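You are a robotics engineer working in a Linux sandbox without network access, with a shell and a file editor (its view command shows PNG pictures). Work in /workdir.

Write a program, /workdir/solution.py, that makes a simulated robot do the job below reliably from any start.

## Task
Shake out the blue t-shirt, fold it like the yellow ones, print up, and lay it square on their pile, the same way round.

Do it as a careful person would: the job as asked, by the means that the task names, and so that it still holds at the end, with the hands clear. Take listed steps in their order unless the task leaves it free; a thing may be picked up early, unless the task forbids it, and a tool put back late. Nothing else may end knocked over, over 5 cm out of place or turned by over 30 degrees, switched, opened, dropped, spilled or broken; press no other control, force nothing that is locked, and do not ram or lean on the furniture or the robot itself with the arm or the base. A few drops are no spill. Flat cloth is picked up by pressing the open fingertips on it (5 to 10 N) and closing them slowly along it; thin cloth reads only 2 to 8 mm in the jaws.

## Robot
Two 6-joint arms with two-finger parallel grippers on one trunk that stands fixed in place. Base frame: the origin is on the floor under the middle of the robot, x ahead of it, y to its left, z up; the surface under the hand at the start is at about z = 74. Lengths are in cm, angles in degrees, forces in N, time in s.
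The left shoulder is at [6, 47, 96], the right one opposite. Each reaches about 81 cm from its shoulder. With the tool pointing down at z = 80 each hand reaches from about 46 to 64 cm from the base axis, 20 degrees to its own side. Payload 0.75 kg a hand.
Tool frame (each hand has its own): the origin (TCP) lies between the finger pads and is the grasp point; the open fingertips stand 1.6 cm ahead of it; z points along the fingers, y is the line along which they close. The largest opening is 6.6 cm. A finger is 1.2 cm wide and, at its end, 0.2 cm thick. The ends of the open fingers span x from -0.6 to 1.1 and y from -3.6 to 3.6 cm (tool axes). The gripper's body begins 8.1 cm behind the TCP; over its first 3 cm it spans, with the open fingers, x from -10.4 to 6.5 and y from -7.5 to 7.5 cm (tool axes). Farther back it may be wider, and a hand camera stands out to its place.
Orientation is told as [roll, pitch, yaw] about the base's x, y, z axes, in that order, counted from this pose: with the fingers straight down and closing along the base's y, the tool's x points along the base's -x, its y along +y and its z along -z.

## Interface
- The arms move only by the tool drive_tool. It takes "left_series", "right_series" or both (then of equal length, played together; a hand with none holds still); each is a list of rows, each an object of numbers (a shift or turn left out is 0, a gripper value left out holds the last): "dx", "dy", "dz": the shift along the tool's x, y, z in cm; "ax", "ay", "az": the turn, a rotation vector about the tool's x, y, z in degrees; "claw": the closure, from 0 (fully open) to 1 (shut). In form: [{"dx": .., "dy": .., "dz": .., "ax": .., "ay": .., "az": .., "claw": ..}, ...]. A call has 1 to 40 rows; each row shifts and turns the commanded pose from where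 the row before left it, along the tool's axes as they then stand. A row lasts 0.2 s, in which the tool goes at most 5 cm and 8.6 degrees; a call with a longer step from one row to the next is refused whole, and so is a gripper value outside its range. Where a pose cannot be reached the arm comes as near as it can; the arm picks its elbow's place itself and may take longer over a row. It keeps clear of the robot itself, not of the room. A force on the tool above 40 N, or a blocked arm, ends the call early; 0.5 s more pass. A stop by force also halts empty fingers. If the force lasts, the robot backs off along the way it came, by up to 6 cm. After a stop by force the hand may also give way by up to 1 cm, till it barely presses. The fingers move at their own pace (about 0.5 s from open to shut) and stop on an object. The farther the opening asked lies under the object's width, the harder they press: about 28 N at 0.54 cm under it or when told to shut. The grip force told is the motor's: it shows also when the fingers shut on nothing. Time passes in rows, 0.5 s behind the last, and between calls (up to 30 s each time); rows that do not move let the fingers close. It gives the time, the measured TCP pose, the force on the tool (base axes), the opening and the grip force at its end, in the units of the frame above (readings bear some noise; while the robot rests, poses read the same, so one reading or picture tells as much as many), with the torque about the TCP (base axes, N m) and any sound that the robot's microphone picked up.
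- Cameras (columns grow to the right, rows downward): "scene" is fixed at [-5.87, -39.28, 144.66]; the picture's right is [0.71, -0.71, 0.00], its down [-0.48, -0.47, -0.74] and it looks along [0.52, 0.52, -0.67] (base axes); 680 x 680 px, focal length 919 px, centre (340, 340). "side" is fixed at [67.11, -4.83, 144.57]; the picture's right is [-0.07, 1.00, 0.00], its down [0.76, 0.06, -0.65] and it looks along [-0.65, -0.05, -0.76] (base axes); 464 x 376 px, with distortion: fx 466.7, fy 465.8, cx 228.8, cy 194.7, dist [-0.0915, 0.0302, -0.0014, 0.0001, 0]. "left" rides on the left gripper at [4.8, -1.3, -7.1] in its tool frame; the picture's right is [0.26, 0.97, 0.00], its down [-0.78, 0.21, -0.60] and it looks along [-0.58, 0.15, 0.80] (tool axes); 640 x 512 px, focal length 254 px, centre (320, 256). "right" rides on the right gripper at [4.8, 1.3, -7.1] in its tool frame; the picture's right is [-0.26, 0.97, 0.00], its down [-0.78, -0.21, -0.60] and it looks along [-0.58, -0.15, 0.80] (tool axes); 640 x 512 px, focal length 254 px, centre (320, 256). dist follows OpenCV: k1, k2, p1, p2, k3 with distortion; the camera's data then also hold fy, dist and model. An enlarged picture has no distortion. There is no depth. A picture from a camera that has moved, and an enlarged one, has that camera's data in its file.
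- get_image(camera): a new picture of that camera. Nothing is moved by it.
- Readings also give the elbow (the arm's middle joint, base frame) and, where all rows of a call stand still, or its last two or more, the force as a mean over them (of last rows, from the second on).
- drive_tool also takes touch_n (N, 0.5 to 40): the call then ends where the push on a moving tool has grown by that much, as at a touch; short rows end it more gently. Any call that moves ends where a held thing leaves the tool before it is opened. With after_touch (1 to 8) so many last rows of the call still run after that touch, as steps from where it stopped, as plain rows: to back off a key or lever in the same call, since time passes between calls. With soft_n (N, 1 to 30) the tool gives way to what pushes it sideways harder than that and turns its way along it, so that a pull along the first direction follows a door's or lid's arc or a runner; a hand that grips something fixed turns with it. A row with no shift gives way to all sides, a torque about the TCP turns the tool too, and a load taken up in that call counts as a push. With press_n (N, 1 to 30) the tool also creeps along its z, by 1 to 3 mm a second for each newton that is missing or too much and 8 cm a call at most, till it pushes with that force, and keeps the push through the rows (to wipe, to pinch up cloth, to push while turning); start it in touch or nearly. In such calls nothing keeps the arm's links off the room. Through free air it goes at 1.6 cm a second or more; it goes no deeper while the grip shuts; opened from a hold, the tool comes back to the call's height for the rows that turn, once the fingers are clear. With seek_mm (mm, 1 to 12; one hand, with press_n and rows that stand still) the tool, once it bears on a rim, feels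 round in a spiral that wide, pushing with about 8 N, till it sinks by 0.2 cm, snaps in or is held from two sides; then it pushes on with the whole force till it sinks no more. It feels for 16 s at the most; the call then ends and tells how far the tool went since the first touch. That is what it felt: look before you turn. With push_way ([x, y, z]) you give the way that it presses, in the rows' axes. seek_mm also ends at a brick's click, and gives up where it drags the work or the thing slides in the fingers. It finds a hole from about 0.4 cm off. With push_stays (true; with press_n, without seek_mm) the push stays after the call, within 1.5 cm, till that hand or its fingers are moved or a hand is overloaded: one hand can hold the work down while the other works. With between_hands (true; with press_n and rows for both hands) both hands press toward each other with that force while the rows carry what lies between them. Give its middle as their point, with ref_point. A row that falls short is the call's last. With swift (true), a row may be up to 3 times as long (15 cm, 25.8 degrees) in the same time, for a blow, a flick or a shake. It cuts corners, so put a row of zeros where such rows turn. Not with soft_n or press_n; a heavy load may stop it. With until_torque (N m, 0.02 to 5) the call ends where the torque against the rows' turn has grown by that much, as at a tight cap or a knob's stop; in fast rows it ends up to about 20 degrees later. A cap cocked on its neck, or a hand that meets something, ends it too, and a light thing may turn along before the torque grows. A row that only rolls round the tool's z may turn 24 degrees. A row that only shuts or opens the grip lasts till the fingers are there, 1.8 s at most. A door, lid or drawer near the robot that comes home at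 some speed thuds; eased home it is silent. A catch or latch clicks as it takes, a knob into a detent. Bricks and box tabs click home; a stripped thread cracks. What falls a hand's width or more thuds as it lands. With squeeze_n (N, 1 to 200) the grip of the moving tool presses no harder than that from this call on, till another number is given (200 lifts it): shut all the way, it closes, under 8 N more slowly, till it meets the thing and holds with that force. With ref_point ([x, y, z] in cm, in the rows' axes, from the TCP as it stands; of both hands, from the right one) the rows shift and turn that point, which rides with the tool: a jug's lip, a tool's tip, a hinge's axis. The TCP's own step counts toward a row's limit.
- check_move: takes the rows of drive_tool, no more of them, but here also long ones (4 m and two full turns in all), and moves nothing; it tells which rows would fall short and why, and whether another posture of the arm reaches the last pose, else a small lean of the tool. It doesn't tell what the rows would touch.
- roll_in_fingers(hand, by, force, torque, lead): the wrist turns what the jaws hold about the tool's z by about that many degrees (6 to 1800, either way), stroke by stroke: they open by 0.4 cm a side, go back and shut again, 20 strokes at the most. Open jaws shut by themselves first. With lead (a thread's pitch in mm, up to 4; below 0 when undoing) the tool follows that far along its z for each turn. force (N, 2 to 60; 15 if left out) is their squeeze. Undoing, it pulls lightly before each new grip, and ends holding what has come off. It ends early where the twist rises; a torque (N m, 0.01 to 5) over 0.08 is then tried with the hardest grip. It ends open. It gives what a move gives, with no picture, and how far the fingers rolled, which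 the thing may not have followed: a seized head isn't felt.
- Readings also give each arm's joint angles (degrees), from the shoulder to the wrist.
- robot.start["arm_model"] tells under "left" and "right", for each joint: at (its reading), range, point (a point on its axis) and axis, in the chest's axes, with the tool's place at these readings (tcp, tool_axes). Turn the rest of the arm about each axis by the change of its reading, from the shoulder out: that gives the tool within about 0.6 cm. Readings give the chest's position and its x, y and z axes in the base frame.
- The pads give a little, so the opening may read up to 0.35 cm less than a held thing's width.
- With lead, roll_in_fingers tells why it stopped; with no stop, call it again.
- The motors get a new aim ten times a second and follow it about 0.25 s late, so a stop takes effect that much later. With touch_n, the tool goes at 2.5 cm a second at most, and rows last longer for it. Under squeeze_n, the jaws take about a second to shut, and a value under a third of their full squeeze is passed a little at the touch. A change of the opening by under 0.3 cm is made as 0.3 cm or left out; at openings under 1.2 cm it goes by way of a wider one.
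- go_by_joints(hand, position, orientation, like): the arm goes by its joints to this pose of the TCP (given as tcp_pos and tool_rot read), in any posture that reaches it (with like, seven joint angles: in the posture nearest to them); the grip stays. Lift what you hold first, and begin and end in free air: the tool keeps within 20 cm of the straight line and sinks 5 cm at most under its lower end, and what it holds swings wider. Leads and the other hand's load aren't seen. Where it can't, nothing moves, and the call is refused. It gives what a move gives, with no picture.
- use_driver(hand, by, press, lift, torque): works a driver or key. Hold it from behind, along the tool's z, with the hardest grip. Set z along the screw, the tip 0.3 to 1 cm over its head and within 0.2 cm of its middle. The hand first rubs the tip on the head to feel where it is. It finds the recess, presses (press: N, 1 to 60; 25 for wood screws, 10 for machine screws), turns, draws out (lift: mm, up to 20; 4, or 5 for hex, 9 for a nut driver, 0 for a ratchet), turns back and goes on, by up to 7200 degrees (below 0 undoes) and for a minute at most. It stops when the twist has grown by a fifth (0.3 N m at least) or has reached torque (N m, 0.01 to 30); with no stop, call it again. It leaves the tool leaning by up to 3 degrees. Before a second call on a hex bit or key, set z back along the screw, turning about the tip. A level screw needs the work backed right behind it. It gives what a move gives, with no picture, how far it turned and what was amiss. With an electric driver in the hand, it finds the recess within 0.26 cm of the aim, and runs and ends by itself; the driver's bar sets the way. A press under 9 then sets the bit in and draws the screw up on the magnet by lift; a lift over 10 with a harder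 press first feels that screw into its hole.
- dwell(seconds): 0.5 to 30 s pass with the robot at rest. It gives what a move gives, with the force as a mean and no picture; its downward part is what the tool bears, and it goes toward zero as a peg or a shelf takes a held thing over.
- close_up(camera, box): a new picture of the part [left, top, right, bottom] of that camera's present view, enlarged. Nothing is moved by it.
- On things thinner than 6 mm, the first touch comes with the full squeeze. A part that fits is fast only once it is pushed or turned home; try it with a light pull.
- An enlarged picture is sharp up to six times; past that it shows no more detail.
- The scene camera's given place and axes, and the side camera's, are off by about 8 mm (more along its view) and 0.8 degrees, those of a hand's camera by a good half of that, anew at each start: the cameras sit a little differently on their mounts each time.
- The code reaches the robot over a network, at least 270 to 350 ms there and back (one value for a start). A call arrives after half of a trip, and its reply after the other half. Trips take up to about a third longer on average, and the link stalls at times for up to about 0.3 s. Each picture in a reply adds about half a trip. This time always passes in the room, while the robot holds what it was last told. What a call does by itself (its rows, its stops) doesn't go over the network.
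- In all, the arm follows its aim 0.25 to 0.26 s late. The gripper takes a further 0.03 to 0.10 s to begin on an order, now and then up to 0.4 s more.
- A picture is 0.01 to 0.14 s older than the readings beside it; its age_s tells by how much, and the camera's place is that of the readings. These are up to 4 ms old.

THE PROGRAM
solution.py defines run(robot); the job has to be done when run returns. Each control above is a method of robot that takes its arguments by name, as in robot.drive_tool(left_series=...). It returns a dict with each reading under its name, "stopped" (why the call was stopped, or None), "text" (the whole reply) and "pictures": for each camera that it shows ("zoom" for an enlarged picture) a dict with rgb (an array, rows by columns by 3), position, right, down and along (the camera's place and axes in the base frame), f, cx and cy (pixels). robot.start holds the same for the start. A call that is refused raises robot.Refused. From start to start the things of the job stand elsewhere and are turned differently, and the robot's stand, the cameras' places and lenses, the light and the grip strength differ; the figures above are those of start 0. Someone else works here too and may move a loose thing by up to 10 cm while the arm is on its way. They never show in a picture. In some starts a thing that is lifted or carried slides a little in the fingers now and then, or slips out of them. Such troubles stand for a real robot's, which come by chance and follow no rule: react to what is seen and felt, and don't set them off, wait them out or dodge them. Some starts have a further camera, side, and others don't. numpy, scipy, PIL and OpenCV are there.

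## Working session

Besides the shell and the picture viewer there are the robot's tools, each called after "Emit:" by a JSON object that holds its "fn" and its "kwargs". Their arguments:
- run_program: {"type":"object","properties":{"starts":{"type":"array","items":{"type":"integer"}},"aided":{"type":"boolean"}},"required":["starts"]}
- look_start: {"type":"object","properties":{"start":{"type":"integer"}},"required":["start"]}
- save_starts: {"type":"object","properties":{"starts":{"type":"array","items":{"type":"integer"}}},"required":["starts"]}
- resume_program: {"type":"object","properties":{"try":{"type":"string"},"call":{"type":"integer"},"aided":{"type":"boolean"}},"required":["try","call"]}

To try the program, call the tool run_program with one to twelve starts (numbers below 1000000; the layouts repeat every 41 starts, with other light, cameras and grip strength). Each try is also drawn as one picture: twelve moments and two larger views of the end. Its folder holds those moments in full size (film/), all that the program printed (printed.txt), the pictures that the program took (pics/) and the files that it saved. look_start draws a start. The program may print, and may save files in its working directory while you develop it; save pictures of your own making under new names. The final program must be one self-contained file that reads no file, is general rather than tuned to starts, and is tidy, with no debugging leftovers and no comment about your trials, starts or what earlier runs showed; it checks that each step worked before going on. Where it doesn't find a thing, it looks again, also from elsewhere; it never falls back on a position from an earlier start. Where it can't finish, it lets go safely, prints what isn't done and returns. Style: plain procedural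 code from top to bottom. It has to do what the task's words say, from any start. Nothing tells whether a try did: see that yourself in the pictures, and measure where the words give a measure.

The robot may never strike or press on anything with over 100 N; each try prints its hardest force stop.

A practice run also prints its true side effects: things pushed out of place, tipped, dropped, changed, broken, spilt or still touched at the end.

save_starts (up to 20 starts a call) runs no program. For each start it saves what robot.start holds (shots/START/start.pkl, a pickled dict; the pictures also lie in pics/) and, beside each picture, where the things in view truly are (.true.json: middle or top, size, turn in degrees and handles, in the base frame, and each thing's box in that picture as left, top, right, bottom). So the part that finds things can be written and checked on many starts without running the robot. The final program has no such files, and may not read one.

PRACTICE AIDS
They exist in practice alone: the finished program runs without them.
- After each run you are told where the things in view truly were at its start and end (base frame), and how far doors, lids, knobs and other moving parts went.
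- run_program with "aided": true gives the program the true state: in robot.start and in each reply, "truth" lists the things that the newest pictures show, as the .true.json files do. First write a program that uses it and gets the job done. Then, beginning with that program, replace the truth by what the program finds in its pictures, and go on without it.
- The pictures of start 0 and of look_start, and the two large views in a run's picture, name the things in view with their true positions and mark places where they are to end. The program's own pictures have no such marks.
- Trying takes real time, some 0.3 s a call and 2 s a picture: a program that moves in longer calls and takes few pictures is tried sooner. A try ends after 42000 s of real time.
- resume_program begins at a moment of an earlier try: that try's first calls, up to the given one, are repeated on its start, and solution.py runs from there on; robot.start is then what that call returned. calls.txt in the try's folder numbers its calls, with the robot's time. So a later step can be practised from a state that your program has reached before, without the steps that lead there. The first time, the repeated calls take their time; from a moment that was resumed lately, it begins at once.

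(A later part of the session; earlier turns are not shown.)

```bash
cd /workdir; cat src/h_shake* src/i_fold* src/j_pile* src/k_main*
```

```text
# ---------------------------------------------------------------- shaking out

LANE_Y, HEM_X = -1.4, 26.4
LANES = {"left": [(22, 9), (62, 15)], "right": [(20, -15), (62, -23)]}


def make_room():
    """Slide the pile to the left if it stands where the shirt is to be spread."""
    if left_bound() < LANE_Y + 20.0 and see_pile():
        far = max(LANE_Y + 23.0 - left_bound(), 5.0)
        angle = np.clip(-bearing(S.pile.up), -PUSH_TURN * far, 0)
        slide_pile(S.pile.middle + far * heading(95), turned(S.pile.up, angle))


def corner_grips(shirt, left, right, turn_to=90, to=LANES):
    """Grips on two corners of the shirt or a little way along its edges, or None."""
    wishes = {}
    for hand, corner in zip(HANDS, (left, right)):
        near = [corner_at(shirt, (corner.index + step) % len(shirt.points)) for step in (0, -6, 6, -12, 12)]
        wishes[hand] = [(point.place - 0.85 * point.out, point.out) for point in near]
    return plan_grips(wishes, 40, 3.5, turn_to - 90 + wrap(90 - bearing(left.place - right.place)), to)


def held_span(grips):
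    return norm(np.subtract(*[grip.spot - grip.way * grip.gap / 2 for grip in grips.values()]))


def pull():
    """The force with which the cloth draws the hands together, friction included."""
    across = unit(S.goal["left"][0] - S.goal["right"][0])
    return float(np.subtract(S.reading["right_ft_force"], S.reading["left_ft_force"]) @ across)


def abreast(x, height, span, y=LANE_Y, turn_to=90, **more):
    """A leg that holds the two spots level and side by side, the left one in the direction `turn_to`."""
    swing = turn_to - 90 + wrap(90 - bearing(S.holding["left"].spot - S.holding["right"].spot))
    places = {hand: above((x, y) + SIDE[hand] * span / 2 * heading(turn_to), height) for hand in HANDS}
    return holding_at(places, swing, **more)


def lift_and_shake(shirt, grips, spans, top):
    """Lift the shirt by two corners, part the hands till it is taut, and shake it. Returns the span."""
    pinch(shirt, grips, edge=True)
    span, S.print_up = spans[0], False
    move({hand: pose(S.goal[hand][0] + 9 * UP) for hand in HANDS}, abreast(40, top - 8, max(span - 3, 25)),
         abreast(39, top, span))
    for wider in spans[1:]:
        move(abreast(39, top, wider))
        trace("span", wider, pull())
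        if pull() > 24.0:
            break
        span = wider
    move(*[abreast(39, top + 2 - drop, span, step=14) for drop in (10, 0, 10, 0)], abreast(39, top + 2, span, rows=2),
         swift=True)
    return span


def spread_by_corners(shirt):
    """Shake the shirt out by two sharp corners that lie far apart, and lay it down away from the robot."""
    def fresh(corner):
        return all(norm(corner.place - place) > 7 for place in S.released)

    if S.load:
        return False
    make_room()
    corners = find_corners(shirt)
    pairs = sorted(((a, b) for a in corners for b in corners if a.place[1] > b.place[1] and norm(a.place - b.place) > 15
                    and (fresh(a) or fresh(b))), key=lambda p: 12 * (p[0].share + p[1].share) - norm(p[0].place - p[1].place))
    grips = next(filter(None, (corner_grips(shirt, *pair) for pair in pairs[:6])), None)
    if not grips:
        return False
    span = lift_and_shake(shirt, grips, np.arange(43, np.clip(held_span(grips), 25, 42), -3.4)[::-1], 38.0)
    room = min(span, 2 * (left_bound() - LANE_Y - 3))
    move(abreast(32, 37.0, span, step=3.0), abreast(54, 8.0, room, step=4.0), abreast(62, 2.5, room, step=3.0))
    let_go()
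    return True


def spread_by_hem(shirt):
    """Shake the shirt out by its hem's corners and lay it down toward the robot, print up. If the hands
    would have to cross for that, lay it down turned by a quarter, to be taken anew."""
    hem = find_hem(shirt)
    if hem.misfit > 45 or S.load:
        return False
    make_room()
    natural = sorted(hem.corners, key=lambda corner: -corner.place[1])
    print_up = S.print_up or area(shirt.ink) > 8
    left, right = hem.corners if print_up else hem.corners[::-1] if area(shirt.mask) > 1250 else natural
    grips = abs(wrap(bearing(left.place - right.place) - 90)) < 115 and corner_grips(shirt, left, right)
    quarter = not grips and left is not natural[0]
    if quarter:
        grips = corner_grips(shirt, *natural, 180, {"left": [(29, -24), (29, 2)], "right": [(59, -24), (59, 2)]})
    if not grips:
        return False
    top, far = SHIRT_LENGTH + 4.0, HEM_X + SHIRT_LENGTH
    span = lift_and_shake(shirt, grips, [held_span(grips) + 0.6], top)
    if quarter:
        side = max(S.right_bound + 9, -26)
        move(abreast(43, top, span, -8, 135), abreast(44, top - 3, span, side, 180, step=3.5),
             abreast(44, 2 - side, span, side, 180), abreast(44, 2.0, span, 2, 180, step=3.5))
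    else:
        move(abreast(far, top - 3, span, step=3.5), abreast(far, top - 5, span, rows=2),
             abreast(HEM_X + 1.5, 3.0, span, trail=(-12, 0), step=3.5), abreast(HEM_X, 1.6, span, trail=(-12, 0)))
    let_go((0.0, 0.3) if quarter else (-0.3, 0.0))
    S.print_up = quarter
    return True


def trail_into_lane(hand):
    """Shake the shirt by the one hand that holds it, and lay it down stretched across the lane."""
    def leg(x, y, height, **more):
        return {hand: tips_at(hand, above((x, y), height), tool_axes([0, 0, -40 * SIDE[hand]]))} | more

    S.print_up = False
    near, far = min(LANE_Y + 10 * SIDE[hand], left_bound() - 9), LANE_Y - 10 * SIDE[hand]
    move({hand: pose(np.r_[S.goal[hand][0][:2], max(S.goal[hand][0][2], TABLE + 22)])} | aside(OTHER[hand]),
         leg(44, near, 50))
    move(*[leg(44, near, 50 - drop, step=14) for drop in (10, 0, 10, 0)], leg(44, near, 50, rows=2), swift=True)
    move(leg(55, far, 44, step=3.5), leg(55, far, 32), leg(34, near, 2.5, step=3.5))
    let_go()


def drag_into_lane(shirt):
    """Take the shirt by one hand at a corner that it reaches, off the pile too, and stretch it out in the lane."""
    spots = [(corner, corner.place - inset * corner.out) for corner in find_corners(shirt) for inset in (2.2, 5.0)]
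    for corner, spot in sorted(spots, key=lambda pair: norm(pair[0].place - pair[1]) - 0.1 * norm(pair[1] - shirt.middle)):
        for hand in HANDS if spot[1] > 0 else HANDS[::-1]:
            grips = grips_on(hand, spot, corner.out, 90, 3.5)
            if grips:
                move(aside(OTHER[hand]))
                pinch(shirt, {hand: min(grips, key=lambda grip: grip.cost)})
                trail_into_lane(hand)
                return True
    return False


# ---------------------------------------------------------------- folding

def fold_side(shirt):
    """Fold one side under: lift the line of the crease till the side hangs from it, and lay it back. The first
    crease is set farther in, since laying the second one draws some of it out again."""
    lie = lie_of(shirt)
    if not (lie and lie.spread):
        return False
    hand, first = lie.spread[0], len(lie.spread) == 2
    out, half = SIDE[hand] * lie.across, S.pile.width / 2 - (2.3 if first else 1.3)
    near, far = ends_of(shirt, lie.hem + half * out, lie.up)
    grips = plan_grips({hand: [(far - inset * lie.up, out) for inset in (2.3, 3.0, 4.0, 5.0)],
                        OTHER[hand]: [(near + inset * lie.up, out) for inset in (1.5, 2.2, 3.0, 4.0)]}, 20, 4.0)
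    if not grips:
        return False
    pinch(shirt, grips)
    taut = 0.4 * unit(grips["left"].spot - grips["right"].spot)
    lift, rest = 15.0, 1.8
    inward = next(by for by in np.arange(lift - rest, -9, -0.5)
                  if norm(grips[hand].spot - by * out - S.shoulder[hand][:2]) < 78.3)
    end = lift - rest - inward + (1.5 if first else -0.5)

    def leg(by, height, **more):
        return holding_at({h: above(g.spot + SIDE[h] * taut + by * out, height) for h, g in grips.items()}, **more)

    trace("fold", inward, end)
    move(leg(-0.15 * inward, 3.0, step=2.5), leg(-0.6 * inward, 0.6 * lift, step=3.0), leg(-inward, lift, step=3.0),
         leg(-inward, lift, rows=2), leg(end - 5.5, rest + 3, step=2.5))
    trim(HANDS)
    move(leg(end, rest, step=1.5), leg(end, rest))
    let_go(out)
    return True


# ---------------------------------------------------------------- onto the pile

def overreach(pile):
    """By how much the right hand is short of ease in laying a shirt on this pile."""
    far, near = (pile.middle + along * pile.up - 5 * left_of(pile.up) for along in (14.0, -9.0))
    shoulder = S.shoulder["right"][:2]
    return max(norm(far - shoulder) - 77, 0) + max(norm(near - shoulder) - 69, 0) + max(30.3 - near[0], 0)


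def draw_pile_near(bound):
    """Slide the pile toward the right hand until that reaches its far end, but not past y = bound."""
    if not see_pile():
        raise Mishap("the pile of yellow shirts is not to be seen")
    options = [(overreach(S.pile) - 1.0, None)]
    for far in range(3, 30):
        for skew in (15, 0, -15, -30):
            for angle in np.linspace(-1, 1, 15) * min(42, PUSH_TURN * far):
                pile = copy(S.pile)
                pile.middle = pile.middle + far * heading(bearing(pile.up) - 90 + skew + angle / 2)
                pile.up = turned(pile.up, angle)
                if corners_of(pile)[:, 1].min() > bound and corners_of(pile)[:, 0].min() > 25.5:
                    options.append((overreach(pile) + 0.1 * far + 0.03 * abs(angle) + 0.01 * abs(skew), pile))
    goal = min(options, key=lambda option: option[0])[1]
    if goal:
        slide_pile(goal.middle, goal.up)
    trace("reach", overreach(S.pile), left_bound(), bound)


def lay_on_pile(shirt):
    """Lift the strip by the line of its cross fold, so that its halves hang back to back, and lay it on the
    pile from the collar's end back."""
    lie, pile = lie_of(shirt), S.pile
    if not lie or lie.spread:
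        return False
    draw_pile_near(shirt.points[:, 1].max() + 3.0)
    edges = dict(zip(HANDS, ends_of(shirt, lie.hem + (lie.length - pile.length - 0.5) * lie.up, -lie.across)))
    centre, swing = (edges["left"] + edges["right"]) / 2, wrap(bearing(pile.up) - bearing(lie.up))
    plans = (plan_grips({hand: [(centre + SIDE[hand] * half * lie.across, lie.up)] for hand in HANDS}, 10, V.gap,
                        swing, {hand: corners_of(pile)[(hand == "left")::2] for hand in HANDS})
             for half in (4.6, 4.9, 5.3, 5.8))
    grips = next(filter(None, plans), None)
    if not grips:
        return False
    pinch(shirt, grips)
    hanging, sag = pile.length - 1.0, {"left": 0.0, "right": 1.3}
    sideways = {hand: (grip.spot - centre) @ lie.across + V.taut * SIDE[hand] for hand, grip in grips.items()}
    ends = {hand: pile.middle + (2.0 - pile.length / 2) * pile.up + sideways[hand] * left_of(pile.up) for hand in HANDS}
    start = next((by for by in np.arange(hanging + 2.0, 12, -0.5)
                  if norm(ends["right"] + by * pile.up - S.shoulder["right"][:2]) < 78.5), 12.0)
    frame = grips["left"].frame

    def lifted(height, **more):
        return holding_at({hand: above(centre + sideways[hand] * lie.across, height + 1.5 * sag[hand]) for hand in HANDS},
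                          **more)

    def over(by, height, trail=0.0, **more):
        grips["left"].frame = tilted(frame, -lie.across, V.twist * np.clip(1 - trail / 15, 0, 1))
        return holding_at({hand: above(ends[hand] + by * pile.up, pile.height + height + sag[hand]) for hand in HANDS},
                          swing, trail * pile.up, **more)

    trace("lay", hanging, start, swing)
    move(lifted(4, step=2.0), lifted(hanging + pile.height + 3.5, step=3.0), over(start - 4, hanging + 3.5, step=3.0),
         over(start, hanging + 2.5, step=2.0, rows=3))
    move(over(start - 2, hanging - 1, step=2.5), over(0.5 * hanging, 0.55 * hanging, 8, step=2.5),
         over(3, 4.5, 15, step=2.5))
    trim(HANDS)
    move(over(0, 1.8, 15, step=1.5), over(0, 1.8, 15))
    let_go(-pile.up)
    S.load = LOAD
    return True


def lies_neatly():
    """Whether the blue shirt lies square on the pile, about its size, with its print up and the right way round."""
    views = look_at_pile()
    shirt = find_shirt(views, S.pile.height + 1.0)
    if not shirt or area(shirt.ink) < 50:
        return False
    top, axes = box_of(shirt.mask, S.pile.up), np.array([S.pile.up, left_of(S.pile.up)])
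    excess = np.abs([top.length - S.pile.length, top.width - S.pile.width])
    offset, ink = axes @ (top.middle - S.pile.middle), axes @ (GRID[shirt.ink].mean(0) - top.middle)
    trace("seen", area(shirt.mask), area(shirt.ink), shirt=shirt, views=views)
    trace("top", offset, wrap(bearing(top.up) - bearing(S.pile.up)), top.length, top.width, area(shirt.mask) / top.length / top.width, ink)
    film("top")
    return bool(excess.max() < 2.7 and (np.abs(offset) + excess / 2).max() < 2.5 and ink[0] < -2.5 and abs(ink[1]) < 2.0
                and top.up @ S.pile.up > heading(8)[0] and area(shirt.mask) > 0.85 * top.length * top.width)


# ---------------------------------------------------------------- the job

STEPS = (lay_on_pile, fold_side, spread_by_hem, spread_by_corners, drag_into_lane)
MOST_STEPS = 24


def clear_hands():
    """Lay down what a mishap has left in the hands, let go, and bring the hands to known poses in free air."""
    held, S.holding = [hand for hand in S.holding if width(hand) > HELD], {}
    if len(held) == 1 and S.goal[held[0]][0][2] > TABLE + 20:
        trail_into_lane(held[0])
    elif held:
        places = {hand: S.goal[hand][0] for hand in held}
        move({hand: pose(above(place, min(place[2] - TABLE, floor_at(place[:2]) + 6))) for hand, place in places.items()})
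    let_go()
    low = [hand for hand in HANDS if S.goal[hand][0][2] < TABLE + 19]
    if low:
        move({hand: pose(above(S.goal[hand][0], 23)) for hand in low})
    for hand in HANDS:
        if S.adrift[hand]:
            anchor(hand)


def take_step(failed):
    """Look at the shirt and take the furthest step that its state allows and that has not failed thrice in a row."""
    shirt = see_shirt()
    for step in STEPS:
        if failed.count(step) < 3:
            failed.append(step)
            trace("STEP", step.__name__)
            if step(shirt):
                failed.clear()
                return step
            failed.pop()
    raise GiveUp("the blue shirt cannot be gripped where it lies")


def do_job():
    failed = []
    for _ in range(MOST_STEPS):
        try:
            clear_hands()
            if not S.pile:
                survey()
            if take_step(failed) is lay_on_pile and lies_neatly():
                return
        except (Mishap, S.robot.Refused) as trouble:
            trace("MISHAP", trouble)
            print("Looking again:", trouble)
    raise GiveUp("the blue shirt did not come to lie neatly on the pile")


def tidy_up():
    """Let go of everything and put the pile back. Returns whether it is back in its place."""
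    for _ in range(3):
        try:
            clear_hands()
            return put_pile_back()
        except (Mishap, S.robot.Refused) as trouble:
            trace("MISHAP", trouble)
            print("Looking again:", trouble)
    return False


def run(robot):
    wake(robot)
    try:
        do_job()
        print("The blue shirt lies folded on the pile.")
    except GiveUp as reason:
        print("Not done:", reason)
    if not tidy_up():
        print("Not done: the pile is not back in its place")
```

```bash
cd /workdir; cat dev/e10.py dev/tracer.py dev/mock.py dev/build.sh
```

```text
V=SimpleNamespace()
_run=run; _neat=lies_neatly
def run(robot):
    global MOST_STEPS, lies_neatly
    k=STARTS.index(start_id()) if start_id() in STARTS else [s%41 for s in STARTS].index(start_id()) if start_id() in [s%41 for s in STARTS] else start_id()%12
    V.gap=[5.3,6.2][k%2]; V.taut=[-0.3,0.3,-0.9][k//4]; V.twist=[0,25][k//2%2]
    MOST_STEPS=6 if 'mock' not in os.getcwd() else 20
    def lies_neatly():
        ok=_neat(); print('neat',ok); return ok or 'mock' not in os.getcwd()
    S.robot=robot; trace('variant',vars(V))
    try: _run(robot); film('end')
    except Exception as e:
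        import traceback; trace('STOP',traceback.format_exc()); print('stop:',repr(e)[:80])
STARTS=[42,44,46,47, 48,49,50,53, 55,56,57,60]
import os, time, pickle
T = SimpleNamespace(t0=time.time(), n=0, k=0, last=time.time())
np.set_printoptions(suppress=True, linewidth=250, precision=2)
def start_id():
    try: return int(os.getcwd().split('start')[-1].split('_')[0])
    except Exception: return -1
def blue():
    for t in (S.reading.get('truth') or []):
        if 'blue' in t['name']: T.blue = t
    return getattr(T, 'blue', None)
def trace(*a, reading=False, view=None, image=None, data=None, shirt=None, views=None):
    s = ' '.join(('%.2f' % x) if isinstance(x, float) else str(x) for x in a)
    if reading or view is not None: T.n += 1
    if reading:
        r = S.reading
        s = '#%d %s real %.0f t %.1f %s' % (T.n, s, time.time() - T.t0, r['time_s'], r['stopped'] or '')
        for h in HANDS:
            p, f = true_pose(h)
            s += '\n      %s goal %s err %s tilt %.0f F %s w %.2f' % (h[0], S.goal[h][0].round(1), (p - S.goal[h][0]).round(1), np.degrees(np.arccos(min(-f[2, 2], 1))), r[h + '_ft_force'], r[h + '_grip_width'])
        for k in r:
            if 'reach' in k or 'sound' in k or 'heard' in k: s += '\n      !! %s %s' % (k, r[k])
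        b = blue()
        if b: s += '\n      own %s neck %s open %s' % (b.get('own_corners'), b.get('neck'), b.get('lies_open'))
    if view is not None:
        s = '#%d %s' % (T.n, s)
        cv2.imwrite('v%03d.png' % T.n, view.rgb[..., ::-1])
        with open('v%03d.pkl' % T.n, 'wb') as f:
            pickle.dump(({k: v for k, v in vars(view).items() if k != 'rgb'}, S.offset, S.reading.get('truth')), f)
    if shirt is not None: image=show(views,shirt.mask,[c.place for c in find_corners(shirt)],ink=shirt.ink)
    if image is not None:
        T.k += 1
        cv2.imwrite('i%03d_%s.jpg' % (T.n, a[0]), np.ascontiguousarray(image[..., ::-1]))
    if data is not None:
        with open('d%03d_%s.pkl' % (T.n, a[0]), 'wb') as f: pickle.dump(data, f)
    with open('trace.txt', 'a') as f: f.write(s + '\n')
def film(tag, more=()):
    for c in ['side' if 'side' in S.robot.start['pictures'] else 'scene', *more]:
        p = S.robot.get_image(camera=c)['pictures'][c]; T.n += 1
        trace(tag + '_' + c, image=p['rgb'])

def show(views,mask=None,marks=(),height=0.3,box=(14,76,-48,48),lines=(),ink=None):
    ims=np.array([from_above(v,np.dstack([v.rgb,(~S.fingers[v.hand]).astype(np.uint8)]),height) for v in views])
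    sl=np.where(ims[...,3]>0,[slant(v) for v in views],999); im=np.take_along_axis(ims[...,:3],sl.argmin(0)[None,...,None],0)[0].copy()
    px=lambda p:tuple(int(round(x)) for x in ((np.array(p)[:2]-ORIGIN)*SCALE)[::-1])
    for m,c in((mask,(255,255,255)),(ink,(0,255,0))):
        if m is not None: cv2.drawContours(im,cv2.findContours(m.astype(np.uint8),cv2.RETR_LIST,1)[0],-1,c,1)
    for m in marks: cv2.circle(im,px(m),2,(255,0,255),-1)
    for l in lines:
        for a,b in zip(l[:-1],l[1:]): cv2.line(im,px(a),px(b),(0,255,255),1)
    i0,j0=((np.array(box[::2])-ORIGIN)*SCALE).astype(int); i1,j1=((np.array(box[1::2])-ORIGIN)*SCALE).astype(int)
    return im[i0:i1,j0:j1][::-1,::-1].copy()
"""Kinematic stand-in for the robot: checks limits and that the code runs."""
import sys, os, pickle, json, glob, numpy as np, importlib.util
N=[]
def note(*a):
    if a not in N: N.append(a)
def cloud(mod,h,p,f):
    B=mod.BODY; B=np.vstack([B,(B[:,None]+B).reshape(-1,3)[::3]/2,[[0,0,0]]]); pts=mod.joint_axes(h,mod.inverse(h,p,f))[1]
    ring=[a*f[:,0]+b*f[:,1] for a,b in((4,0),(-4,0),(0,4),(0,-4))]
    arm=[p-f[:,2]*z+r for z in (12,16,20,24) for r in ring]+[pts[2]+t*(pts[3]-pts[2])+4*np.array(r) for t in np.arange(0,1.01,.15) for r in((1,0,0),(-1,0,0),(0,1,0),(0,-1,0),(0,0,1),(0,0,-1))]
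    return np.vstack([p+B@f.T,arm])
def make(mod,s):
    st=pickle.load(open(f'/workdir/shots/{s}/start.pkl','rb')); th=[]
    for f in glob.glob(f'/workdir/shots/{s}/pics/*true.json'): th+=json.load(open(f))['things']
    st['truth']=th
    class Rb:
        class Refused(Exception): pass
        start=st; t=0
        P={h:(np.array(st[h+'_tcp_pos']),mod.tool_axes(st[h+'_tool_rot'])) for h in mod.HANDS}; W={h:6.6 for h in mod.HANDS}
        def rd(self):
            r=dict(st); r['time_s']=self.t; r['stopped']=None; r['text']=''
            for h,(p,f) in self.P.items():
                r[h+'_tcp_pos']=p.round(2).tolist(); r[h+'_tool_rot']=mod.Rotation.from_matrix(f@mod.TOOL_DOWN).as_euler('xyz',degrees=True).tolist(); r[h+'_grip_width']=max(self.W[h],.4)
            return r
        def drive_tool(self,swift=False,**k):
            m=3 if swift else 1
            n=len(k.get('left_series') or k.get('right_series')); assert n<=40; worst=99
            for i in range(n):
                for h in mod.HANDS:
                    if not k.get(h+'_series'): continue
                    r=k[h+'_series'][i]; p,f=self.P[h]; d=np.array([r['dx'],r['dy'],r['dz']]); a=np.array([r['ax'],r['ay'],r['az']])
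                    assert np.linalg.norm(d)<=5*m and np.linalg.norm(a)<=8.6*m,r
                    q0=mod.inverse(h,p,f); self.P[h]=(p+f@d,f@mod.turn(a)); self.W[h]=6.6*(1-r['claw']); q=mod.inverse(h,*self.P[h])
                    if abs(q-q0).max()>25*m: note('JUMP',sys._getframe(2).f_code.co_name,h)
                    if getattr(mod.S,'pile',None) is not None and not mod.body_clear(self.P[h][0]+[0,0,.6],self.P[h][1]) and sys._getframe(2).f_code.co_name!='push_pile': note('TOUCH',sys._getframe(2).f_code.co_name,h,*(self.P[h][0].round().tolist() if os.environ.get('WHERE') else ()))
                d=np.linalg.norm(cloud(mod,'left',*self.P['left'])[:,None]-cloud(mod,'right',*self.P['right']),axis=2).min()
                if d<worst: worst=d; at=[self.P[h][0].round() for h in mod.HANDS]
            if worst<4.5: note('NEAR',sys._getframe(2).f_code.co_name,round(worst))
            self.t+=.2*n+.85
            return self.rd()
        def go_by_joints(self,hand,position,orientation,like): self.P[hand]=(np.array(position),mod.tool_axes(orientation)); return self.rd()
        def get_image(self,camera): self.t+=.5; return {'pictures':{camera:st['pictures'][camera]}}
        def check_move(self,**k): return {'text':''}
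        def dwell(self,seconds): return self.rd()
    return Rb()

def poly(mod,pts,ink=None):
    import cv2
    m=np.zeros(mod.GRID.shape[:2],np.uint8); cv2.fillPoly(m,[((np.array(pts)-mod.ORIGIN)*mod.SCALE)[:,::-1].round().astype(np.int32)],1)
    return mod.shape_of(m>0,m<0 if ink is None else np.linalg.norm(mod.GRID-ink,axis=2)<5)
def stub(mod,st):
    S=mod.S; th={t['name']+('U' if t.get('foot_top_z',[0,0])[1]>77 else ''):t for t in st['truth']}
    p=th.get('folded yellow t-shirtU') or dict(centre=[45.5,38.2],yaw=-85); up=mod.heading(p['yaw']+90); c=np.array(p['centre'][:2])
    mod.calibrate=lambda v:setattr(S,'fingers',{}) or True
    mod.pile_height=lambda v:4.0
    mod.find_pile=lambda v,h:mod.SimpleNamespace(middle=S.pile.middle if S.pile else c,up=S.pile.up if S.pile else up,height=4.0,length=22.2,width=18.6)
    n=th['checked napkin']; ne=max(q[1] for q in n['corners']+n['own_corners'])
    mod.find_clutter=lambda v:(mod.GRID[...,1]<ne)&(mod.GRID[...,1]>-56)&(abs(mod.GRID[...,0]-n['centre'][0])<5)
    mod.show=lambda *a,**k:np.zeros((4,4,3),np.uint8); mod.has_moved=lambda *a:False
    own=np.array(th['blue t-shirt']['own_corners'])[:,:2]; Q=mod.turn(mod.UP*(mod.bearing(own[3]-own[2])-mod.bearing([-4.1,20.1])))[:2,:2]
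    heap=[own[2]+Q@(np.array(q)-[38.1,-20.7]) for q in [(38.3,-23),(46.2,-19),(44,-11),(43,-2),(36,-0.5),(33.2,1.9),(29,-1.6),(27.5,-8),(32,-19),(36,-18)]]
    half=[(0,16.1),(25.5,16.1),(25.5,19.8),(31,20),(38.3,13),(43.5,5),(42,0)]; full=half+[(u,-v) for u,v in half[-2::-1]]; m=mod.LANE_Y
    s1=[(92-x,y) for x,y in [(62,m+16),(39,m+16),(36,m+20),(33,m+19),(28,m+20),(34,m+10),(36,m),(34,m-10),(28,m-21),(38,m-16),(62,m-16)]]
    flat=[(24.7+u,m+v) for u,v in full]
    ST={'heap':lambda:(heap,None),'s1':lambda:(s1,(53,m)),'flat':lambda:(flat,(50.1,m)),'down':lambda:(flat,None),
        'far':lambda:([(62-u*.85,m+v) for u,v in full],(40,m)),'fardown':lambda:([(62-u*.85,m+v) for u,v in full],None),
        'side':lambda:([(44+v,3-u*.75) for u,v in full],None),'rope':lambda:([(33,9),(36,11),(50,2),(59,-8),(54,-15),(46,-9)],None),
        'half':lambda:([(24.7+u,m+4.5+min(v,7.3)) for u,v in full],(50.1,m+4.5)),'strip':lambda:([(24.7+u,m+2.0+np.clip(v,-8.2,8.2)) for u,v in full],(50.1,m+2.0)),
        'top':lambda:(mod.corners_of(S.pile)[[0,1,3,2]],S.pile.middle-5.5*S.pile.up),'wide':lambda:(S.pile.middle+(mod.corners_of(S.pile)[[0,1,3,2]]-S.pile.middle)*1.17,S.pile.middle-5.5*S.pile.up)}
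    seq=os.environ.get('SEQ','heap s1 flat half strip top').split()
    mod.find_shirt=lambda v,h:poly(mod,*ST[seq[0]]())
    lg=mod.let_go
    def let_go(*a):
        if len(seq)>1 and sys._getframe(1).f_code.co_name!='clear_hands': seq.pop(0)
        lg(*a)
    mod.let_go=let_go
if __name__=='__main__':
    for s in map(int,sys.argv[1:]):
        d=f'/tmp/mock_start{s}'; os.system(f'rm -rf {d}'); os.makedirs(d); os.chdir(d)
        sp=importlib.util.spec_from_file_location('sol','/workdir/solution.py'); mod=importlib.util.module_from_spec(sp); sp.loader.exec_module(mod)
        r=make(mod,s%41); stub(mod,r.start); mod.run(r); print('  ',s,round(r.t),*N); N.clear()
#!/bin/bash
# usage: build.sh experiment.py
cd /workdir; cat src/[a-y]_*.py dev/tracer.py "$@" > solution.py; python3 -m py_compile solution.py && wc -l solution.py
```

View /workdir/v/b.jpg

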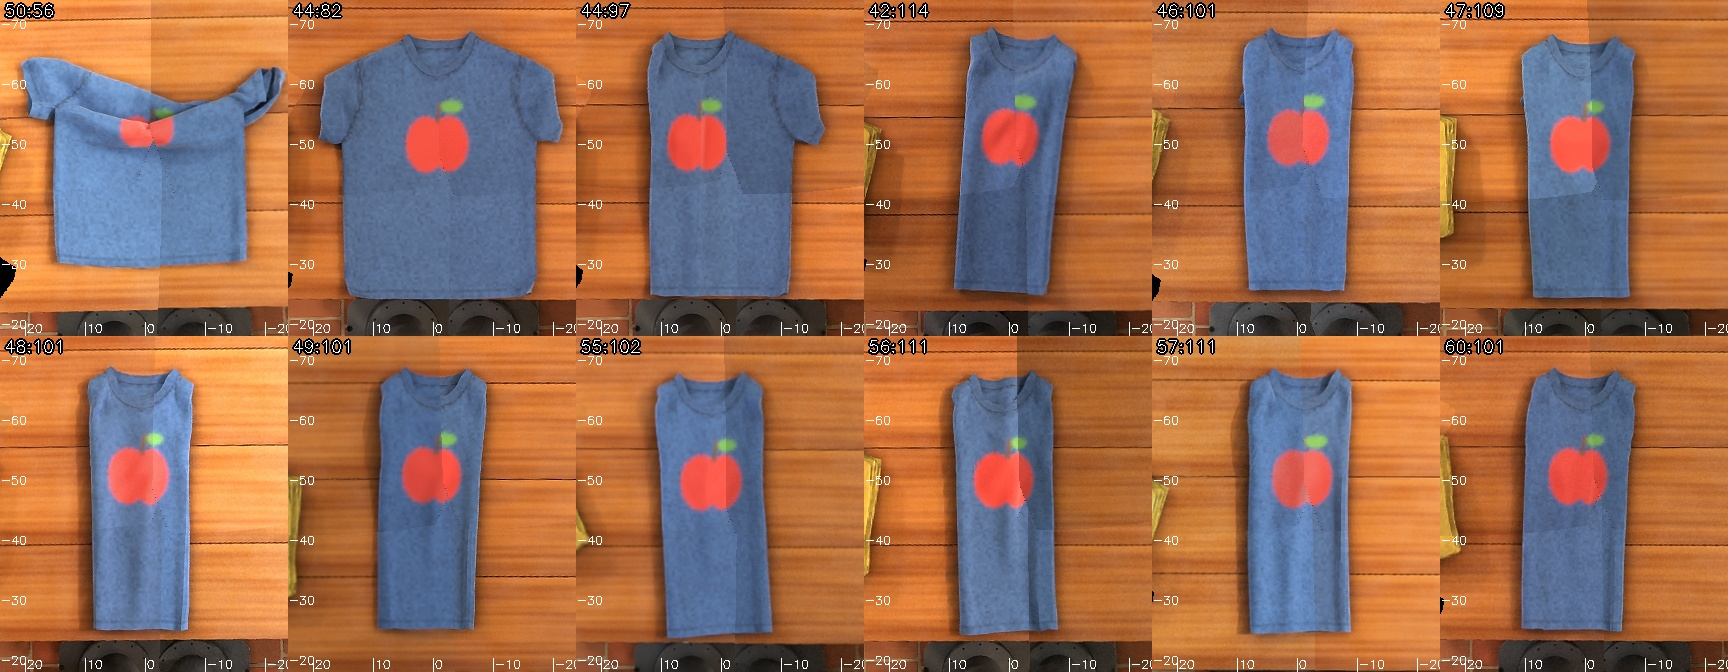

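```bash
cd /workdir; cat dev/t22.py dev/big.py; for d in runs/013_*; do echo $d; grep -E '^(variant|lay|push|pile|reach|top|lie)' $d/trace.txt | cut -c1-170; done
```

```text
# final packages: ortho view + oblique view
from lib import *
import big
ims=[];lab=[]
for a in sys.argv[1:]:
    r,s=a.split('_'); d=f'/workdir/runs/{r}_start{s}/'; txt=open(d+'trace.txt').read()
    if '\ntop ' not in txt: continue
    os.environ['NV']='2'; G=big.groups(f'{r}_start{s}')
    t=txt[:txt.rindex('\ntop ')]; n=int(re.findall(r'#(\d+)',t)[-1])
    P=[l for l in t.split('\n') if l.startswith('pile')][-1]; c=np.array(P.split('[')[1].split(']')[0].split(),float)
    ims.append(big.hi(G[n][:1],(c[0]-15,c[0]+15,c[1]-15,c[1]+15),11,z=79.2)); lab.append(s)
    f=sorted(glob.glob(d+'i*_top_s*.jpg'))[-1]; im=cv2.imread(f)[...,::-1]; r_,g,b=np.moveaxis(im.astype(int),2,0); m=largest((b-r_>25)&(cv2.dilate(((r_>120)&(g>0.72*r_)&(b<0.45*g)).astype(np.uint8),np.ones((61,61)))>0))
    y,x=[int(v.mean()) for v in np.nonzero(m)] if m.any() else (200,200); h=75 if im.shape[0]<500 else 110
    im=cv2.copyMakeBorder(im,h,h,h,h,0)[y:y+2*h,x:x+2*h]; ims.append(cv2.resize(im,(330,330),interpolation=cv2.INTER_CUBIC)); lab.append('')
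grid(ims,6,'/workdir/v/a.jpg',labels=lab)
from lib import *
import lib
def groups(run):
    V=ready(run); ks=[int(os.path.basename(f)[1:4]) for f in sorted(glob.glob(f'/workdir/runs/{run}/i*seen.jpg'))]
    return {k:[V[j] for j in sorted(V) if j<=k][-int(os.environ.get('NV',4)):] for k in ks}
def hi(views,box,s=10,z=74.3,ticks=True):
    X,Y=np.mgrid[box[1]:box[0]:-1/s,box[3]:box[2]:-1/s]; best=np.full(X.shape,999.); im=np.zeros(X.shape+(3,),np.uint8)
    for v in views:
        C,R=camera_pose(v); r=(np.dstack([X,Y,0*X+z])-C)@R; px=(v.f*r[...,:2]/np.maximum(r[...,2:],1e-3)+v.centre).astype(np.float32).clip(-9,9999)
        a=cv2.remap(v.rgb,px,None,cv2.INTER_CUBIC); ok=cv2.remap((~S.fingers[v.hand]).astype(np.uint8),px,None,0)>0
        sl=np.where(ok,np.hypot(X-C[0],Y-C[1])/(C[2]-z),999); im[sl<best]=a[sl<best]; best=np.minimum(best,sl)
    if ticks:
        for x in range(-100,100,10):
            if box[0]<x<box[1]: cv2.putText(im,'-%d'%x,(0,int((box[1]-x)*s)+4),0,.4,(255,255,255))
            if box[2]<x<box[3]: cv2.putText(im,'|%d'%x,(int((box[3]-x)*s)-1,im.shape[0]-4),0,.4,(255,255,255))
    return im
if __name__=='__main__':
    # big.py out scale cols box run:idx,idx ...
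    out,s,cols=sys.argv[1],float(sys.argv[2]),int(sys.argv[3]); box=eval(sys.argv[4]); ims=[];lab=[]
    for a in sys.argv[5:]:
        run,idx=a.split(':'); r,st=run.split('_'); G=groups(f'{r}_start{st}'); ks=list(G)
        for i in idx.split(','):
            if -len(ks)<=int(i)<len(ks): ims.append(hi(G[ks[int(i)]],box,s)); lab.append(f'{st}:{ks[int(i)]}')
            else: ims.append(np.zeros((4,4,3),np.uint8)); lab.append('')
    grid(ims,cols,f'/workdir/v/{out}.jpg',labels=lab)
runs/013_start42
variant {'gap': 5.3, 'taut': -0.3, 'twist': 0}
pile [45.13 25.03] -8.93 4.00 21.94 18.65 -41.20
pile [45.29 25.16] -9.27 22.15 18.52
push [-0.65  7.38] 0.00 14.27 -2.37 80.73 [ 0.06  0.34 -0.94]
pile [44.73 32.02] -6.16 22.16 18.38
lie [24.37 -1.17] -1.40 halves [15.58 16.18] length 43.46 ink 25.61 ['left', 'right'] []
lie [24.37 -1.17] -1.40 halves [15.58 16.18] length 43.46 ink 25.61 ['left', 'right'] []
lie [25.45  3.6 ] -2.92 halves [ 7.68 15.88] length 43.23 ink 25.46 ['right'] ['left']
lie [25.45  3.6 ] -2.92 halves [ 7.68 15.88] length 43.23 ink 25.46 ['right'] ['left']
lie [25.53  1.5 ] -4.20 halves [7.88 8.48] length 43.30 ink 25.83 [] ['left', 'right']
pile [44.76 32.04] -6.20 22.11 18.39
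push [-6.71 -9.95] 4.46 -30.00 4.53 -96.20 [-0.04 -0.34 -0.94]
pile [40.03 22.36] -1.59 22.12 18.37
reach 3.16 12.74 12.00
lay 20.94 18.94 2.61
top [ 0.47 -0.24] 1.50 22.12 20.89 0.89 [-5.22  0.29]
top_side
push [4.72 9.68] -4.61 -22.13 4.78 88.41 [ 0.01  0.34 -0.94]
pile [44.36 31.22] -1.70 22.43 20.80
push [ 0.93 -6.06] -7.57 14.24 0.48 -91.70 [-0.01 -0.34 -0.94]
pile [44.26 24.83] -7.27 22.50 20.50
runs/013_start44
variant {'gap': 6.2, 'taut': -0.3, 'twist': 0}
pile [46.24 21.82] 20.87 4.00 22.21 18.59 -41.60
pile [46.29 21.78] 21.78 22.21 18.68
push [-1.1  12.53] -21.78 -5.89 4.96 111.78 [-0.05  0.13 -0.99]
pile [45.04 34.13] 1.06 22.31 18.60
lie [24.28 -1.27] 1.06 halves [15.96 16.39] length 43.98 ink 25.75 ['left', 'right'] []
lie [24.28 -1.27] 1.06 halves [15.96 16.39] length 43.98 ink 25.75 ['left', 'right'] []
lie [24.86  4.24] -0.75 halves [ 7.86 16.06] length 43.74 ink 25.42 ['right'] ['left']
lie [24.86  4.24] -0.75 halves [ 7.86 16.06] length 43.74 ink 25.42 ['right'] ['left']
lie [43.42  8.87] -17.44 halves [16.35 24.58] length 28.55 ink 15.53 ['left'] []
lie [43.42  8.87] -17.44 halves [16.35 24.58] length 28.55 ink 15.53 ['left'] []
push [  1.25 -12.36] 20.72 -5.66 -2.93 -88.94 [ 0.01 -0.34 -0.94]
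pile [46.34 22.29] 23.27 22.32 18.62
runs/013_start46
variant {'gap': 5.3, 'taut': -0.3, 'twist': 25}
pile [46.66 32.37] -9.84 3.50 22.18 19.00 -36.40
lie [24.71 -1.07] -1.57 halves [15.79 16.63] length 44.14 ink 25.59 ['left', 'right'] []
lie [24.71 -1.07] -1.57 halves [15.79 16.63] length 44.14 ink 25.59 ['left', 'right'] []
lie [25.7   3.89] -2.82 halves [ 8.   16.32] length 43.88 ink 25.37 ['right'] ['left']
lie [25.7   3.89] -2.82 halves [ 8.   16.32] length 43.88 ink 25.37 ['right'] ['left']
lie [25.8  -0.43] 0.17 halves [9.48 8.66] length 43.28 ink 25.41 [] ['left', 'right']
pile [46.71 32.56] -9.38 22.37 18.81
push [-7.25 -9.56] 4.46 -30.00 4.63 -99.38 [-0.06 -0.34 -0.94]
pile [42.29 23.63] -5.56 22.52 18.64
reach 7.05 13.10 12.40
lay 21.18 16.18 -5.73
top [-0.58 -0.07] 5.50 22.50 18.72 0.90 [-5.34 -0.81]
top_side
push [4.42 8.93] -3.82 -18.87 4.13 84.44 [ 0.03  0.34 -0.94]
pile [45.42 31.97] -2.88 22.57 18.79
runs/013_start47
variant {'gap': 6.2, 'taut': -0.3, 'twist': 25}
pile [44.92 24.8 ] 1.35 4.00 21.94 18.60 -41.40
pile [44.89 24.94] 1.23 21.99 18.62
push [-0.54  6.17] -1.23 4.39 -0.26 91.23 [-0.01  0.34 -0.94]
pile [44.53 30.83] 3.75 21.97 18.38
lie [24.7  -1.07] -0.20 halves [15.68 16.28] length 43.55 ink 25.59 ['left', 'right'] []
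lie [24.7  -1.07] -0.20 halves [15.68 16.28] length 43.55 ink 25.59 ['left', 'right'] []
lie [24.73  3.75] -1.39 halves [ 7.82 16.18] length 43.34 ink 25.43 ['right'] ['left']
lie [24.73  3.75] -1.39 halves [ 7.82 16.18] length 43.34 ink 25.43 ['right'] ['left']
lie [24.56  0.18] 0.94 halves [9.12 8.02] length 43.45 ink 25.58 [] ['left', 'right']
pile [44.53 30.84] 3.65 21.98 18.38
push [-4.1  -6.87] -8.91 -30.00 7.94 -86.35 [ 0.02 -0.34 -0.94]
pile [41.59 24.39] -2.64 22.51 18.36
reach 8.05 14.60 13.59
lay 20.94 14.44 -3.58
top [-1.65 -0.11] -3.50 20.27 18.20 0.92 [-5.41 -0.24]
top_side
push [2.94 6.45] 6.29 -25.03 2.29 87.36 [ 0.02  0.34 -0.94]
pile [42.   30.72] 2.15 20.40 18.17
push [ 2.9  -5.78] -0.93 24.93 -3.99 -87.85 [ 0.01 -0.34 -0.94]
pile [42.92 25.13] 3.73 20.28 18.14
runs/013_start48
variant {'gap': 5.3, 'taut': 0.3, 'twist': 0}
pile [46.04 35.75] -9.50 4.00 21.97 19.07 -31.00
lie [30.72 -1.33] 1.65 halves [15.98 16.27] length 33.25 ink 24.38 ['left', 'right'] []
lie [30.72 -1.33] 1.65 halves [15.98 16.27] length 33.25 ink 24.38 ['left', 'right'] []
lie [24.88 -1.28] -1.18 halves [15.74 16.48] length 43.90 ink 25.66 ['left', 'right'] []
lie [24.88 -1.28] -1.18 halves [15.74 16.48] length 43.90 ink 25.66 ['left', 'right'] []
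lie [25.18  3.34] -2.07 halves [ 7.67 16.22] length 43.81 ink 25.47 ['right'] ['left']
lie [25.18  3.34] -2.07 halves [ 7.67 16.22] length 43.81 ink 25.47 ['right'] ['left']
lie [25.14  0.75] 0.32 halves [8.03 8.36] length 43.61 ink 25.69 [] ['left', 'right']
pile [46.06 35.93] -7.58 22.23 18.55
push [ -9.09 -13.17] 5.94 -30.00 4.65 -97.58 [-0.05 -0.34 -0.94]
pile [40.89 23.61] -0.32 22.10 18.29
reach 6.30 14.01 12.60
lay 20.97 16.97 -0.64
top [-0.22 -0.07] 3.50 21.47 18.54 0.93 [-6.01 -0.01]
top_side
push [ 5.17 12.32] -7.25 -18.80 4.50 89.68 [ 0.    0.34 -0.94]
pile [44.5 35.2] -0.08 21.70 18.70
runs/013_start49
variant {'gap': 6.2, 'taut': 0.3, 'twist': 0}
pile [40.79 31.49] 0.20 4.00 22.28 18.91 -36.40
lie [24.8  -1.13] -1.57 halves [15.88 16.35] length 43.70 ink 25.59 ['left', 'right'] []
lie [24.8  -1.13] -1.57 halves [15.88 16.35] length 43.70 ink 25.59 ['left', 'right'] []
lie [25.17  3.45] -2.66 halves [ 7.71 15.78] length 43.42 ink 25.54 ['right'] ['left']
lie [25.17  3.45] -2.66 halves [ 7.71 15.78] length 43.42 ink 25.54 ['right'] ['left']
lie [25.31  0.37] -0.80 halves [8.99 7.95] length 43.09 ink 25.67 [] ['left', 'right']
pile [40.82 31.68] 2.58 21.93 18.59
push [-2.47 -9.69] -3.71 -15.00 3.39 -87.42 [ 0.02 -0.34 -0.94]
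pile [39.92 22.71] -3.46 22.19 18.41
reach 3.44 12.59 12.00
lay 21.28 20.78 -2.66
top [-0.29 -0.42] 2.50 23.08 19.79 0.93 [-5.14 -0.48]
top_side
push [0.9  8.98] 6.04 -5.28 -0.67 86.54 [ 0.02  0.34 -0.94]
pile [40.36 30.97] 8.08 23.07 19.69
runs/013_start50
variant {'gap': 5.3, 'taut': 0.3, 'twist': 25}
pile [44.9 33.8] -14.03 4.00 22.23 19.17 -31.00
lie [24.74 -0.96] -0.30 halves [15.75 16.44] length 44.02 ink 25.65 ['left', 'right'] []
lie [24.74 -0.96] -0.30 halves [15.75 16.44] length 44.02 ink 25.65 ['left', 'right'] []
lie [24.71  3.2 ] -0.02 halves [ 7.88 16.06] length 43.75 ink 25.59 ['right'] ['left']
lie [24.71  3.2 ] -0.02 halves [ 7.88 16.06] length 43.75 ink 25.59 ['right'] ['left']
lie [25.    0.24] 0.16 halves [7.86 8.11] length 43.74 ink 26.26 [] ['left', 'right']
pile [44.95 33.94] -12.62 22.44 18.71
push [ -4.72 -11.03] 8.91 -15.00 0.85 -102.62 [-0.07 -0.33 -0.94]
pile [41.03 23.89] -2.54 22.58 18.41
reach 6.65 13.82 12.40
lay 21.23 17.23 -2.70
top [-0.84 -0.51] 4.00 20.85 20.62 0.91 [-5.74  0.44]
top_side
push [ 3.92 10.05] -10.08 -13.74 4.50 87.46 [ 0.02  0.34 -0.94]
pile [43.21 33.29] -6.12 20.98 20.61
runs/013_start53
variant {'gap': 6.2, 'taut': 0.3, 'twist': 25}
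pile [45.23 22.29] -9.93 4.00 22.16 18.78 -36.20
pile [45.25 22.3 ] -8.97 22.14 18.69
push [-0.9  10.26] 0.00 13.97 -2.34 81.03 [ 0.05  0.34 -0.94]
pile [44.68 31.45] -6.43 22.19 18.46
lie [24.72 -1.25] -1.13 halves [15.78 16.5 ] length 43.54 ink 25.56 ['left', 'right'] []
lie [24.72 -1.25] -1.13 halves [15.78 16.5 ] length 43.54 ink 25.56 ['left', 'right'] []
lie [25.15  3.41] -2.59 halves [ 8.05 16.24] length 43.29 ink 25.47 ['right'] ['left']
lie [25.15  3.41] -2.59 halves [ 8.05 16.24] length 43.29 ink 25.47 ['right'] ['left']
lie [24.8   0.24] -0.01 halves [8.14 8.24] length 43.72 ink 25.78 [] ['left', 'right']
pile [44.72 31.45] -6.06 22.16 18.47
push [-6.68 -9.97] 4.46 -30.00 4.56 -96.06 [-0.04 -0.34 -0.94]
pile [40.06 22.02] -2.64 22.25 18.45
reach 2.44 12.13 11.60
lay 21.16 21.16 -2.63
top [-0.48 -0.15] 1.50 22.13 19.49 0.92 [-6.15  0.11]
top_side
push [4.66 9.43] -3.42 -21.94 4.53 87.36 [ 0.02  0.34 -0.94]
pile [43.17 30.62] -1.06 22.15 19.63
push [ 2.08 -8.32] -7.92 19.04 -1.11 -91.06 [-0.01 -0.34 -0.94]
pile [43.23 22.86] -9.47 22.29 19.30
runs/013_start55
variant {'gap': 5.3, 'taut': -0.9, 'twist': 0}
pile [45.92 33.3 ] 23.30 3.50 22.34 18.99 -31.60
lie [24.43 -1.11] 1.42 halves [16.02 16.3 ] length 44.02 ink 25.55 ['left', 'right'] []
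lie [24.43 -1.11] 1.42 halves [16.02 16.3 ] length 44.02 ink 25.55 ['left', 'right'] []
lie [24.24  3.78] -0.14 halves [ 7.63 16.08] length 43.84 ink 25.58 ['right'] ['left']
lie [24.24  3.78] -0.14 halves [ 7.63 16.08] length 43.84 ink 25.58 ['right'] ['left']
lie [24.34  0.04] 3.40 halves [8.51 8.63] length 43.32 ink 25.44 [] ['left', 'right']
pile [45.7  33.61] 23.30 22.33 18.94
push [-3.37 -9.41] -26.00 -30.00 11.48 -66.70 [ 0.14 -0.31 -0.94]
pile [43.31 24.59] 0.96 22.85 18.61
reach 10.55 14.90 14.00
lay 21.34 12.00 -2.44
top [-2.82 -0.44] -3.00 20.55 17.85 0.86 [-4.18 -0.18]
top_side
push [2.38 9.03] 22.34 -26.92 -0.70 90.96 [-0.01  0.34 -0.94]
pile [41.08 31.42] 27.30 20.86 17.65
push [0.49 2.89] -4.00 -35.00 9.80 117.30 [-0.16  0.3  -0.94]
pile [41.2  33.51] 24.80 20.68 17.75
push [ 3.26 -1.96] -1.50 35.00 -5.74 -65.20 [ 0.14 -0.31 -0.94]
pile [42.62 31.68] 25.80 20.62 17.75
runs/013_start56
variant {'gap': 6.2, 'taut': -0.9, 'twist': 0}
pile [45.46 21.41] -5.17 4.00 22.09 18.62 -41.20
pile [45.49 21.56] -4.69 22.01 18.64
push [-0.89 10.19] 0.00 9.69 -1.59 85.31 [ 0.02  0.24 -0.97]
pile [44.64 31.4 ] -2.38 21.99 18.39
lie [24.36 -1.17] 0.09 halves [15.84 16.45] length 43.59 ink 25.53 ['left', 'right'] []
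lie [24.36 -1.17] 0.09 halves [15.84 16.45] length 43.59 ink 25.53 ['left', 'right'] []
lie [24.61  3.75] -1.18 halves [ 7.05 15.95] length 43.57 ink 25.56 ['right'] ['left']
lie [24.61  3.75] -1.18 halves [ 7.05 15.95] length 43.57 ink 25.56 ['right'] ['left']
lie [24.85 -0.36] 2.40 halves [7.99 8.13] length 43.03 ink 25.29 [] ['left', 'right']
pile [44.67 31.33] -1.29 22.08 18.40
push [-5.19 -8.55] 0.00 -30.00 5.38 -91.29 [-0.01 -0.34 -0.94]
pile [41.58 23.42] -2.94 22.06 18.40
reach 6.36 13.56 12.40
lay 21.09 15.09 -5.34
top [-1.02  0.11] 5.50 20.59 16.55 0.91 [-5.52 -0.74]
top_side
push [3.1 7.9] 1.65 -19.27 2.81 87.06 [ 0.02  0.34 -0.94]
pile [42.46 31.13] 6.21 20.70 16.63
push [ 3.03 -9.58] -10.90 16.79 -0.31 -83.79 [ 0.04 -0.34 -0.94]
pile [42.81 22.4 ] -0.19 20.69 16.70
push [ 1.16 -1.81] -4.50 35.00 -1.69 -90.19 [-0.   -0.34 -0.94]
pile [42.79 21.01] -1.69 20.54 16.65
push [1.3  1.65] -3.00 -35.00 9.82 88.31 [ 0.01  0.34 -0.94]
pile [43.39 22.3 ] -0.19 20.69 16.52
runs/013_start57
variant {'gap': 5.3, 'taut': -0.9, 'twist': 25}
pile [41.24 22.01] 16.26 4.00 22.35 18.60 -36.60
pile [41.12 22.05] 16.32 22.22 18.61
push [-1.01 11.58] -16.32 -3.16 3.76 106.32 [-0.1   0.33 -0.94]
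pile [41.71 32.84] -11.29 22.15 18.46
lie [24.55 -1.14] -1.10 halves [16.12 16.45] length 43.73 ink 25.36 ['left', 'right'] []
lie [24.55 -1.14] -1.10 halves [16.12 16.45] length 43.73 ink 25.36 ['left', 'right'] []
lie [24.72  2.68] -1.78 halves [ 8.01 16.12] length 43.76 ink 25.56 ['right'] ['left']
lie [24.72  2.68] -1.78 halves [ 8.01 16.12] length 43.76 ink 25.56 ['right'] ['left']
lie [24.82 -1.65] 1.51 halves [9.37 7.4 ] length 43.77 ink 25.55 [] ['left', 'right']
pile [41.7  32.82] -10.94 22.36 18.54
push [ -1.31 -10.92] 8.17 0.00 -1.71 -100.94 [-0.06 -0.34 -0.94]
pile [40.25 22.93] -2.84 22.42 18.39
reach 4.18 13.09 11.40
lay 21.35 17.85 -4.35
top [-0.44 -0.46] 3.00 21.48 17.72 0.87 [-5.91 -1.01]
top_side
push [1.45 9.89] -8.10 -1.47 2.11 87.16 [ 0.02  0.34 -0.94]
pile [41.25 31.74] -10.44 21.84 17.40
push [-0.13 -9.7 ] 26.76 -3.71 -5.77 -100.44 [-0.06 -0.34 -0.94]
pile [41.92 22.8 ] 21.82 21.84 17.34
runs/013_start60
variant {'gap': 6.2, 'taut': -0.9, 'twist': 25}
pile [46.25 30.83] 11.38 4.00 21.91 18.85 -31.40
lie [24.79 -1.17] -0.66 halves [15.54 16.44] length 43.54 ink 25.56 ['left', 'right'] []
lie [24.79 -1.17] -0.66 halves [15.54 16.44] length 43.54 ink 25.56 ['left', 'right'] []
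lie [25.13  4.86] -3.15 halves [ 8.22 16.18] length 43.55 ink 25.56 ['right'] ['left']
lie [25.13  4.86] -3.15 halves [ 8.22 16.18] length 43.55 ink 25.56 ['right'] ['left']
lie [25.2   1.51] -1.27 halves [9.17 8.19] length 43.23 ink 25.63 [] ['left', 'right']
pile [46.25 31.08] 11.35 21.99 18.48
push [-3.52 -7.19] -14.86 -30.00 9.73 -78.65 [ 0.07 -0.34 -0.94]
pile [43.85 24.12] -1.06 22.98 18.34
reach 10.00 14.49 13.60
lay 20.91 12.00 0.22
top [-2.01 -0.08] 7.00 18.83 17.53 0.83 [-5.34 -0.78]
top_side
push [2.4  6.95] 12.41 -24.19 0.34 88.94 [ 0.01  0.34 -0.94]
pile [42.86 30.85] 22.85 19.00 17.61
push [ 2.   -1.55] -11.50 35.00 3.90 -67.15 [ 0.13 -0.32 -0.94]
pile [43.41 29.65] 17.85 18.90 17.58
push [0.81 2.18] -6.50 -35.00 13.05 107.85 [-0.1   0.33 -0.94]
pile [43.46 31.59] 15.85 18.83 17.55
```

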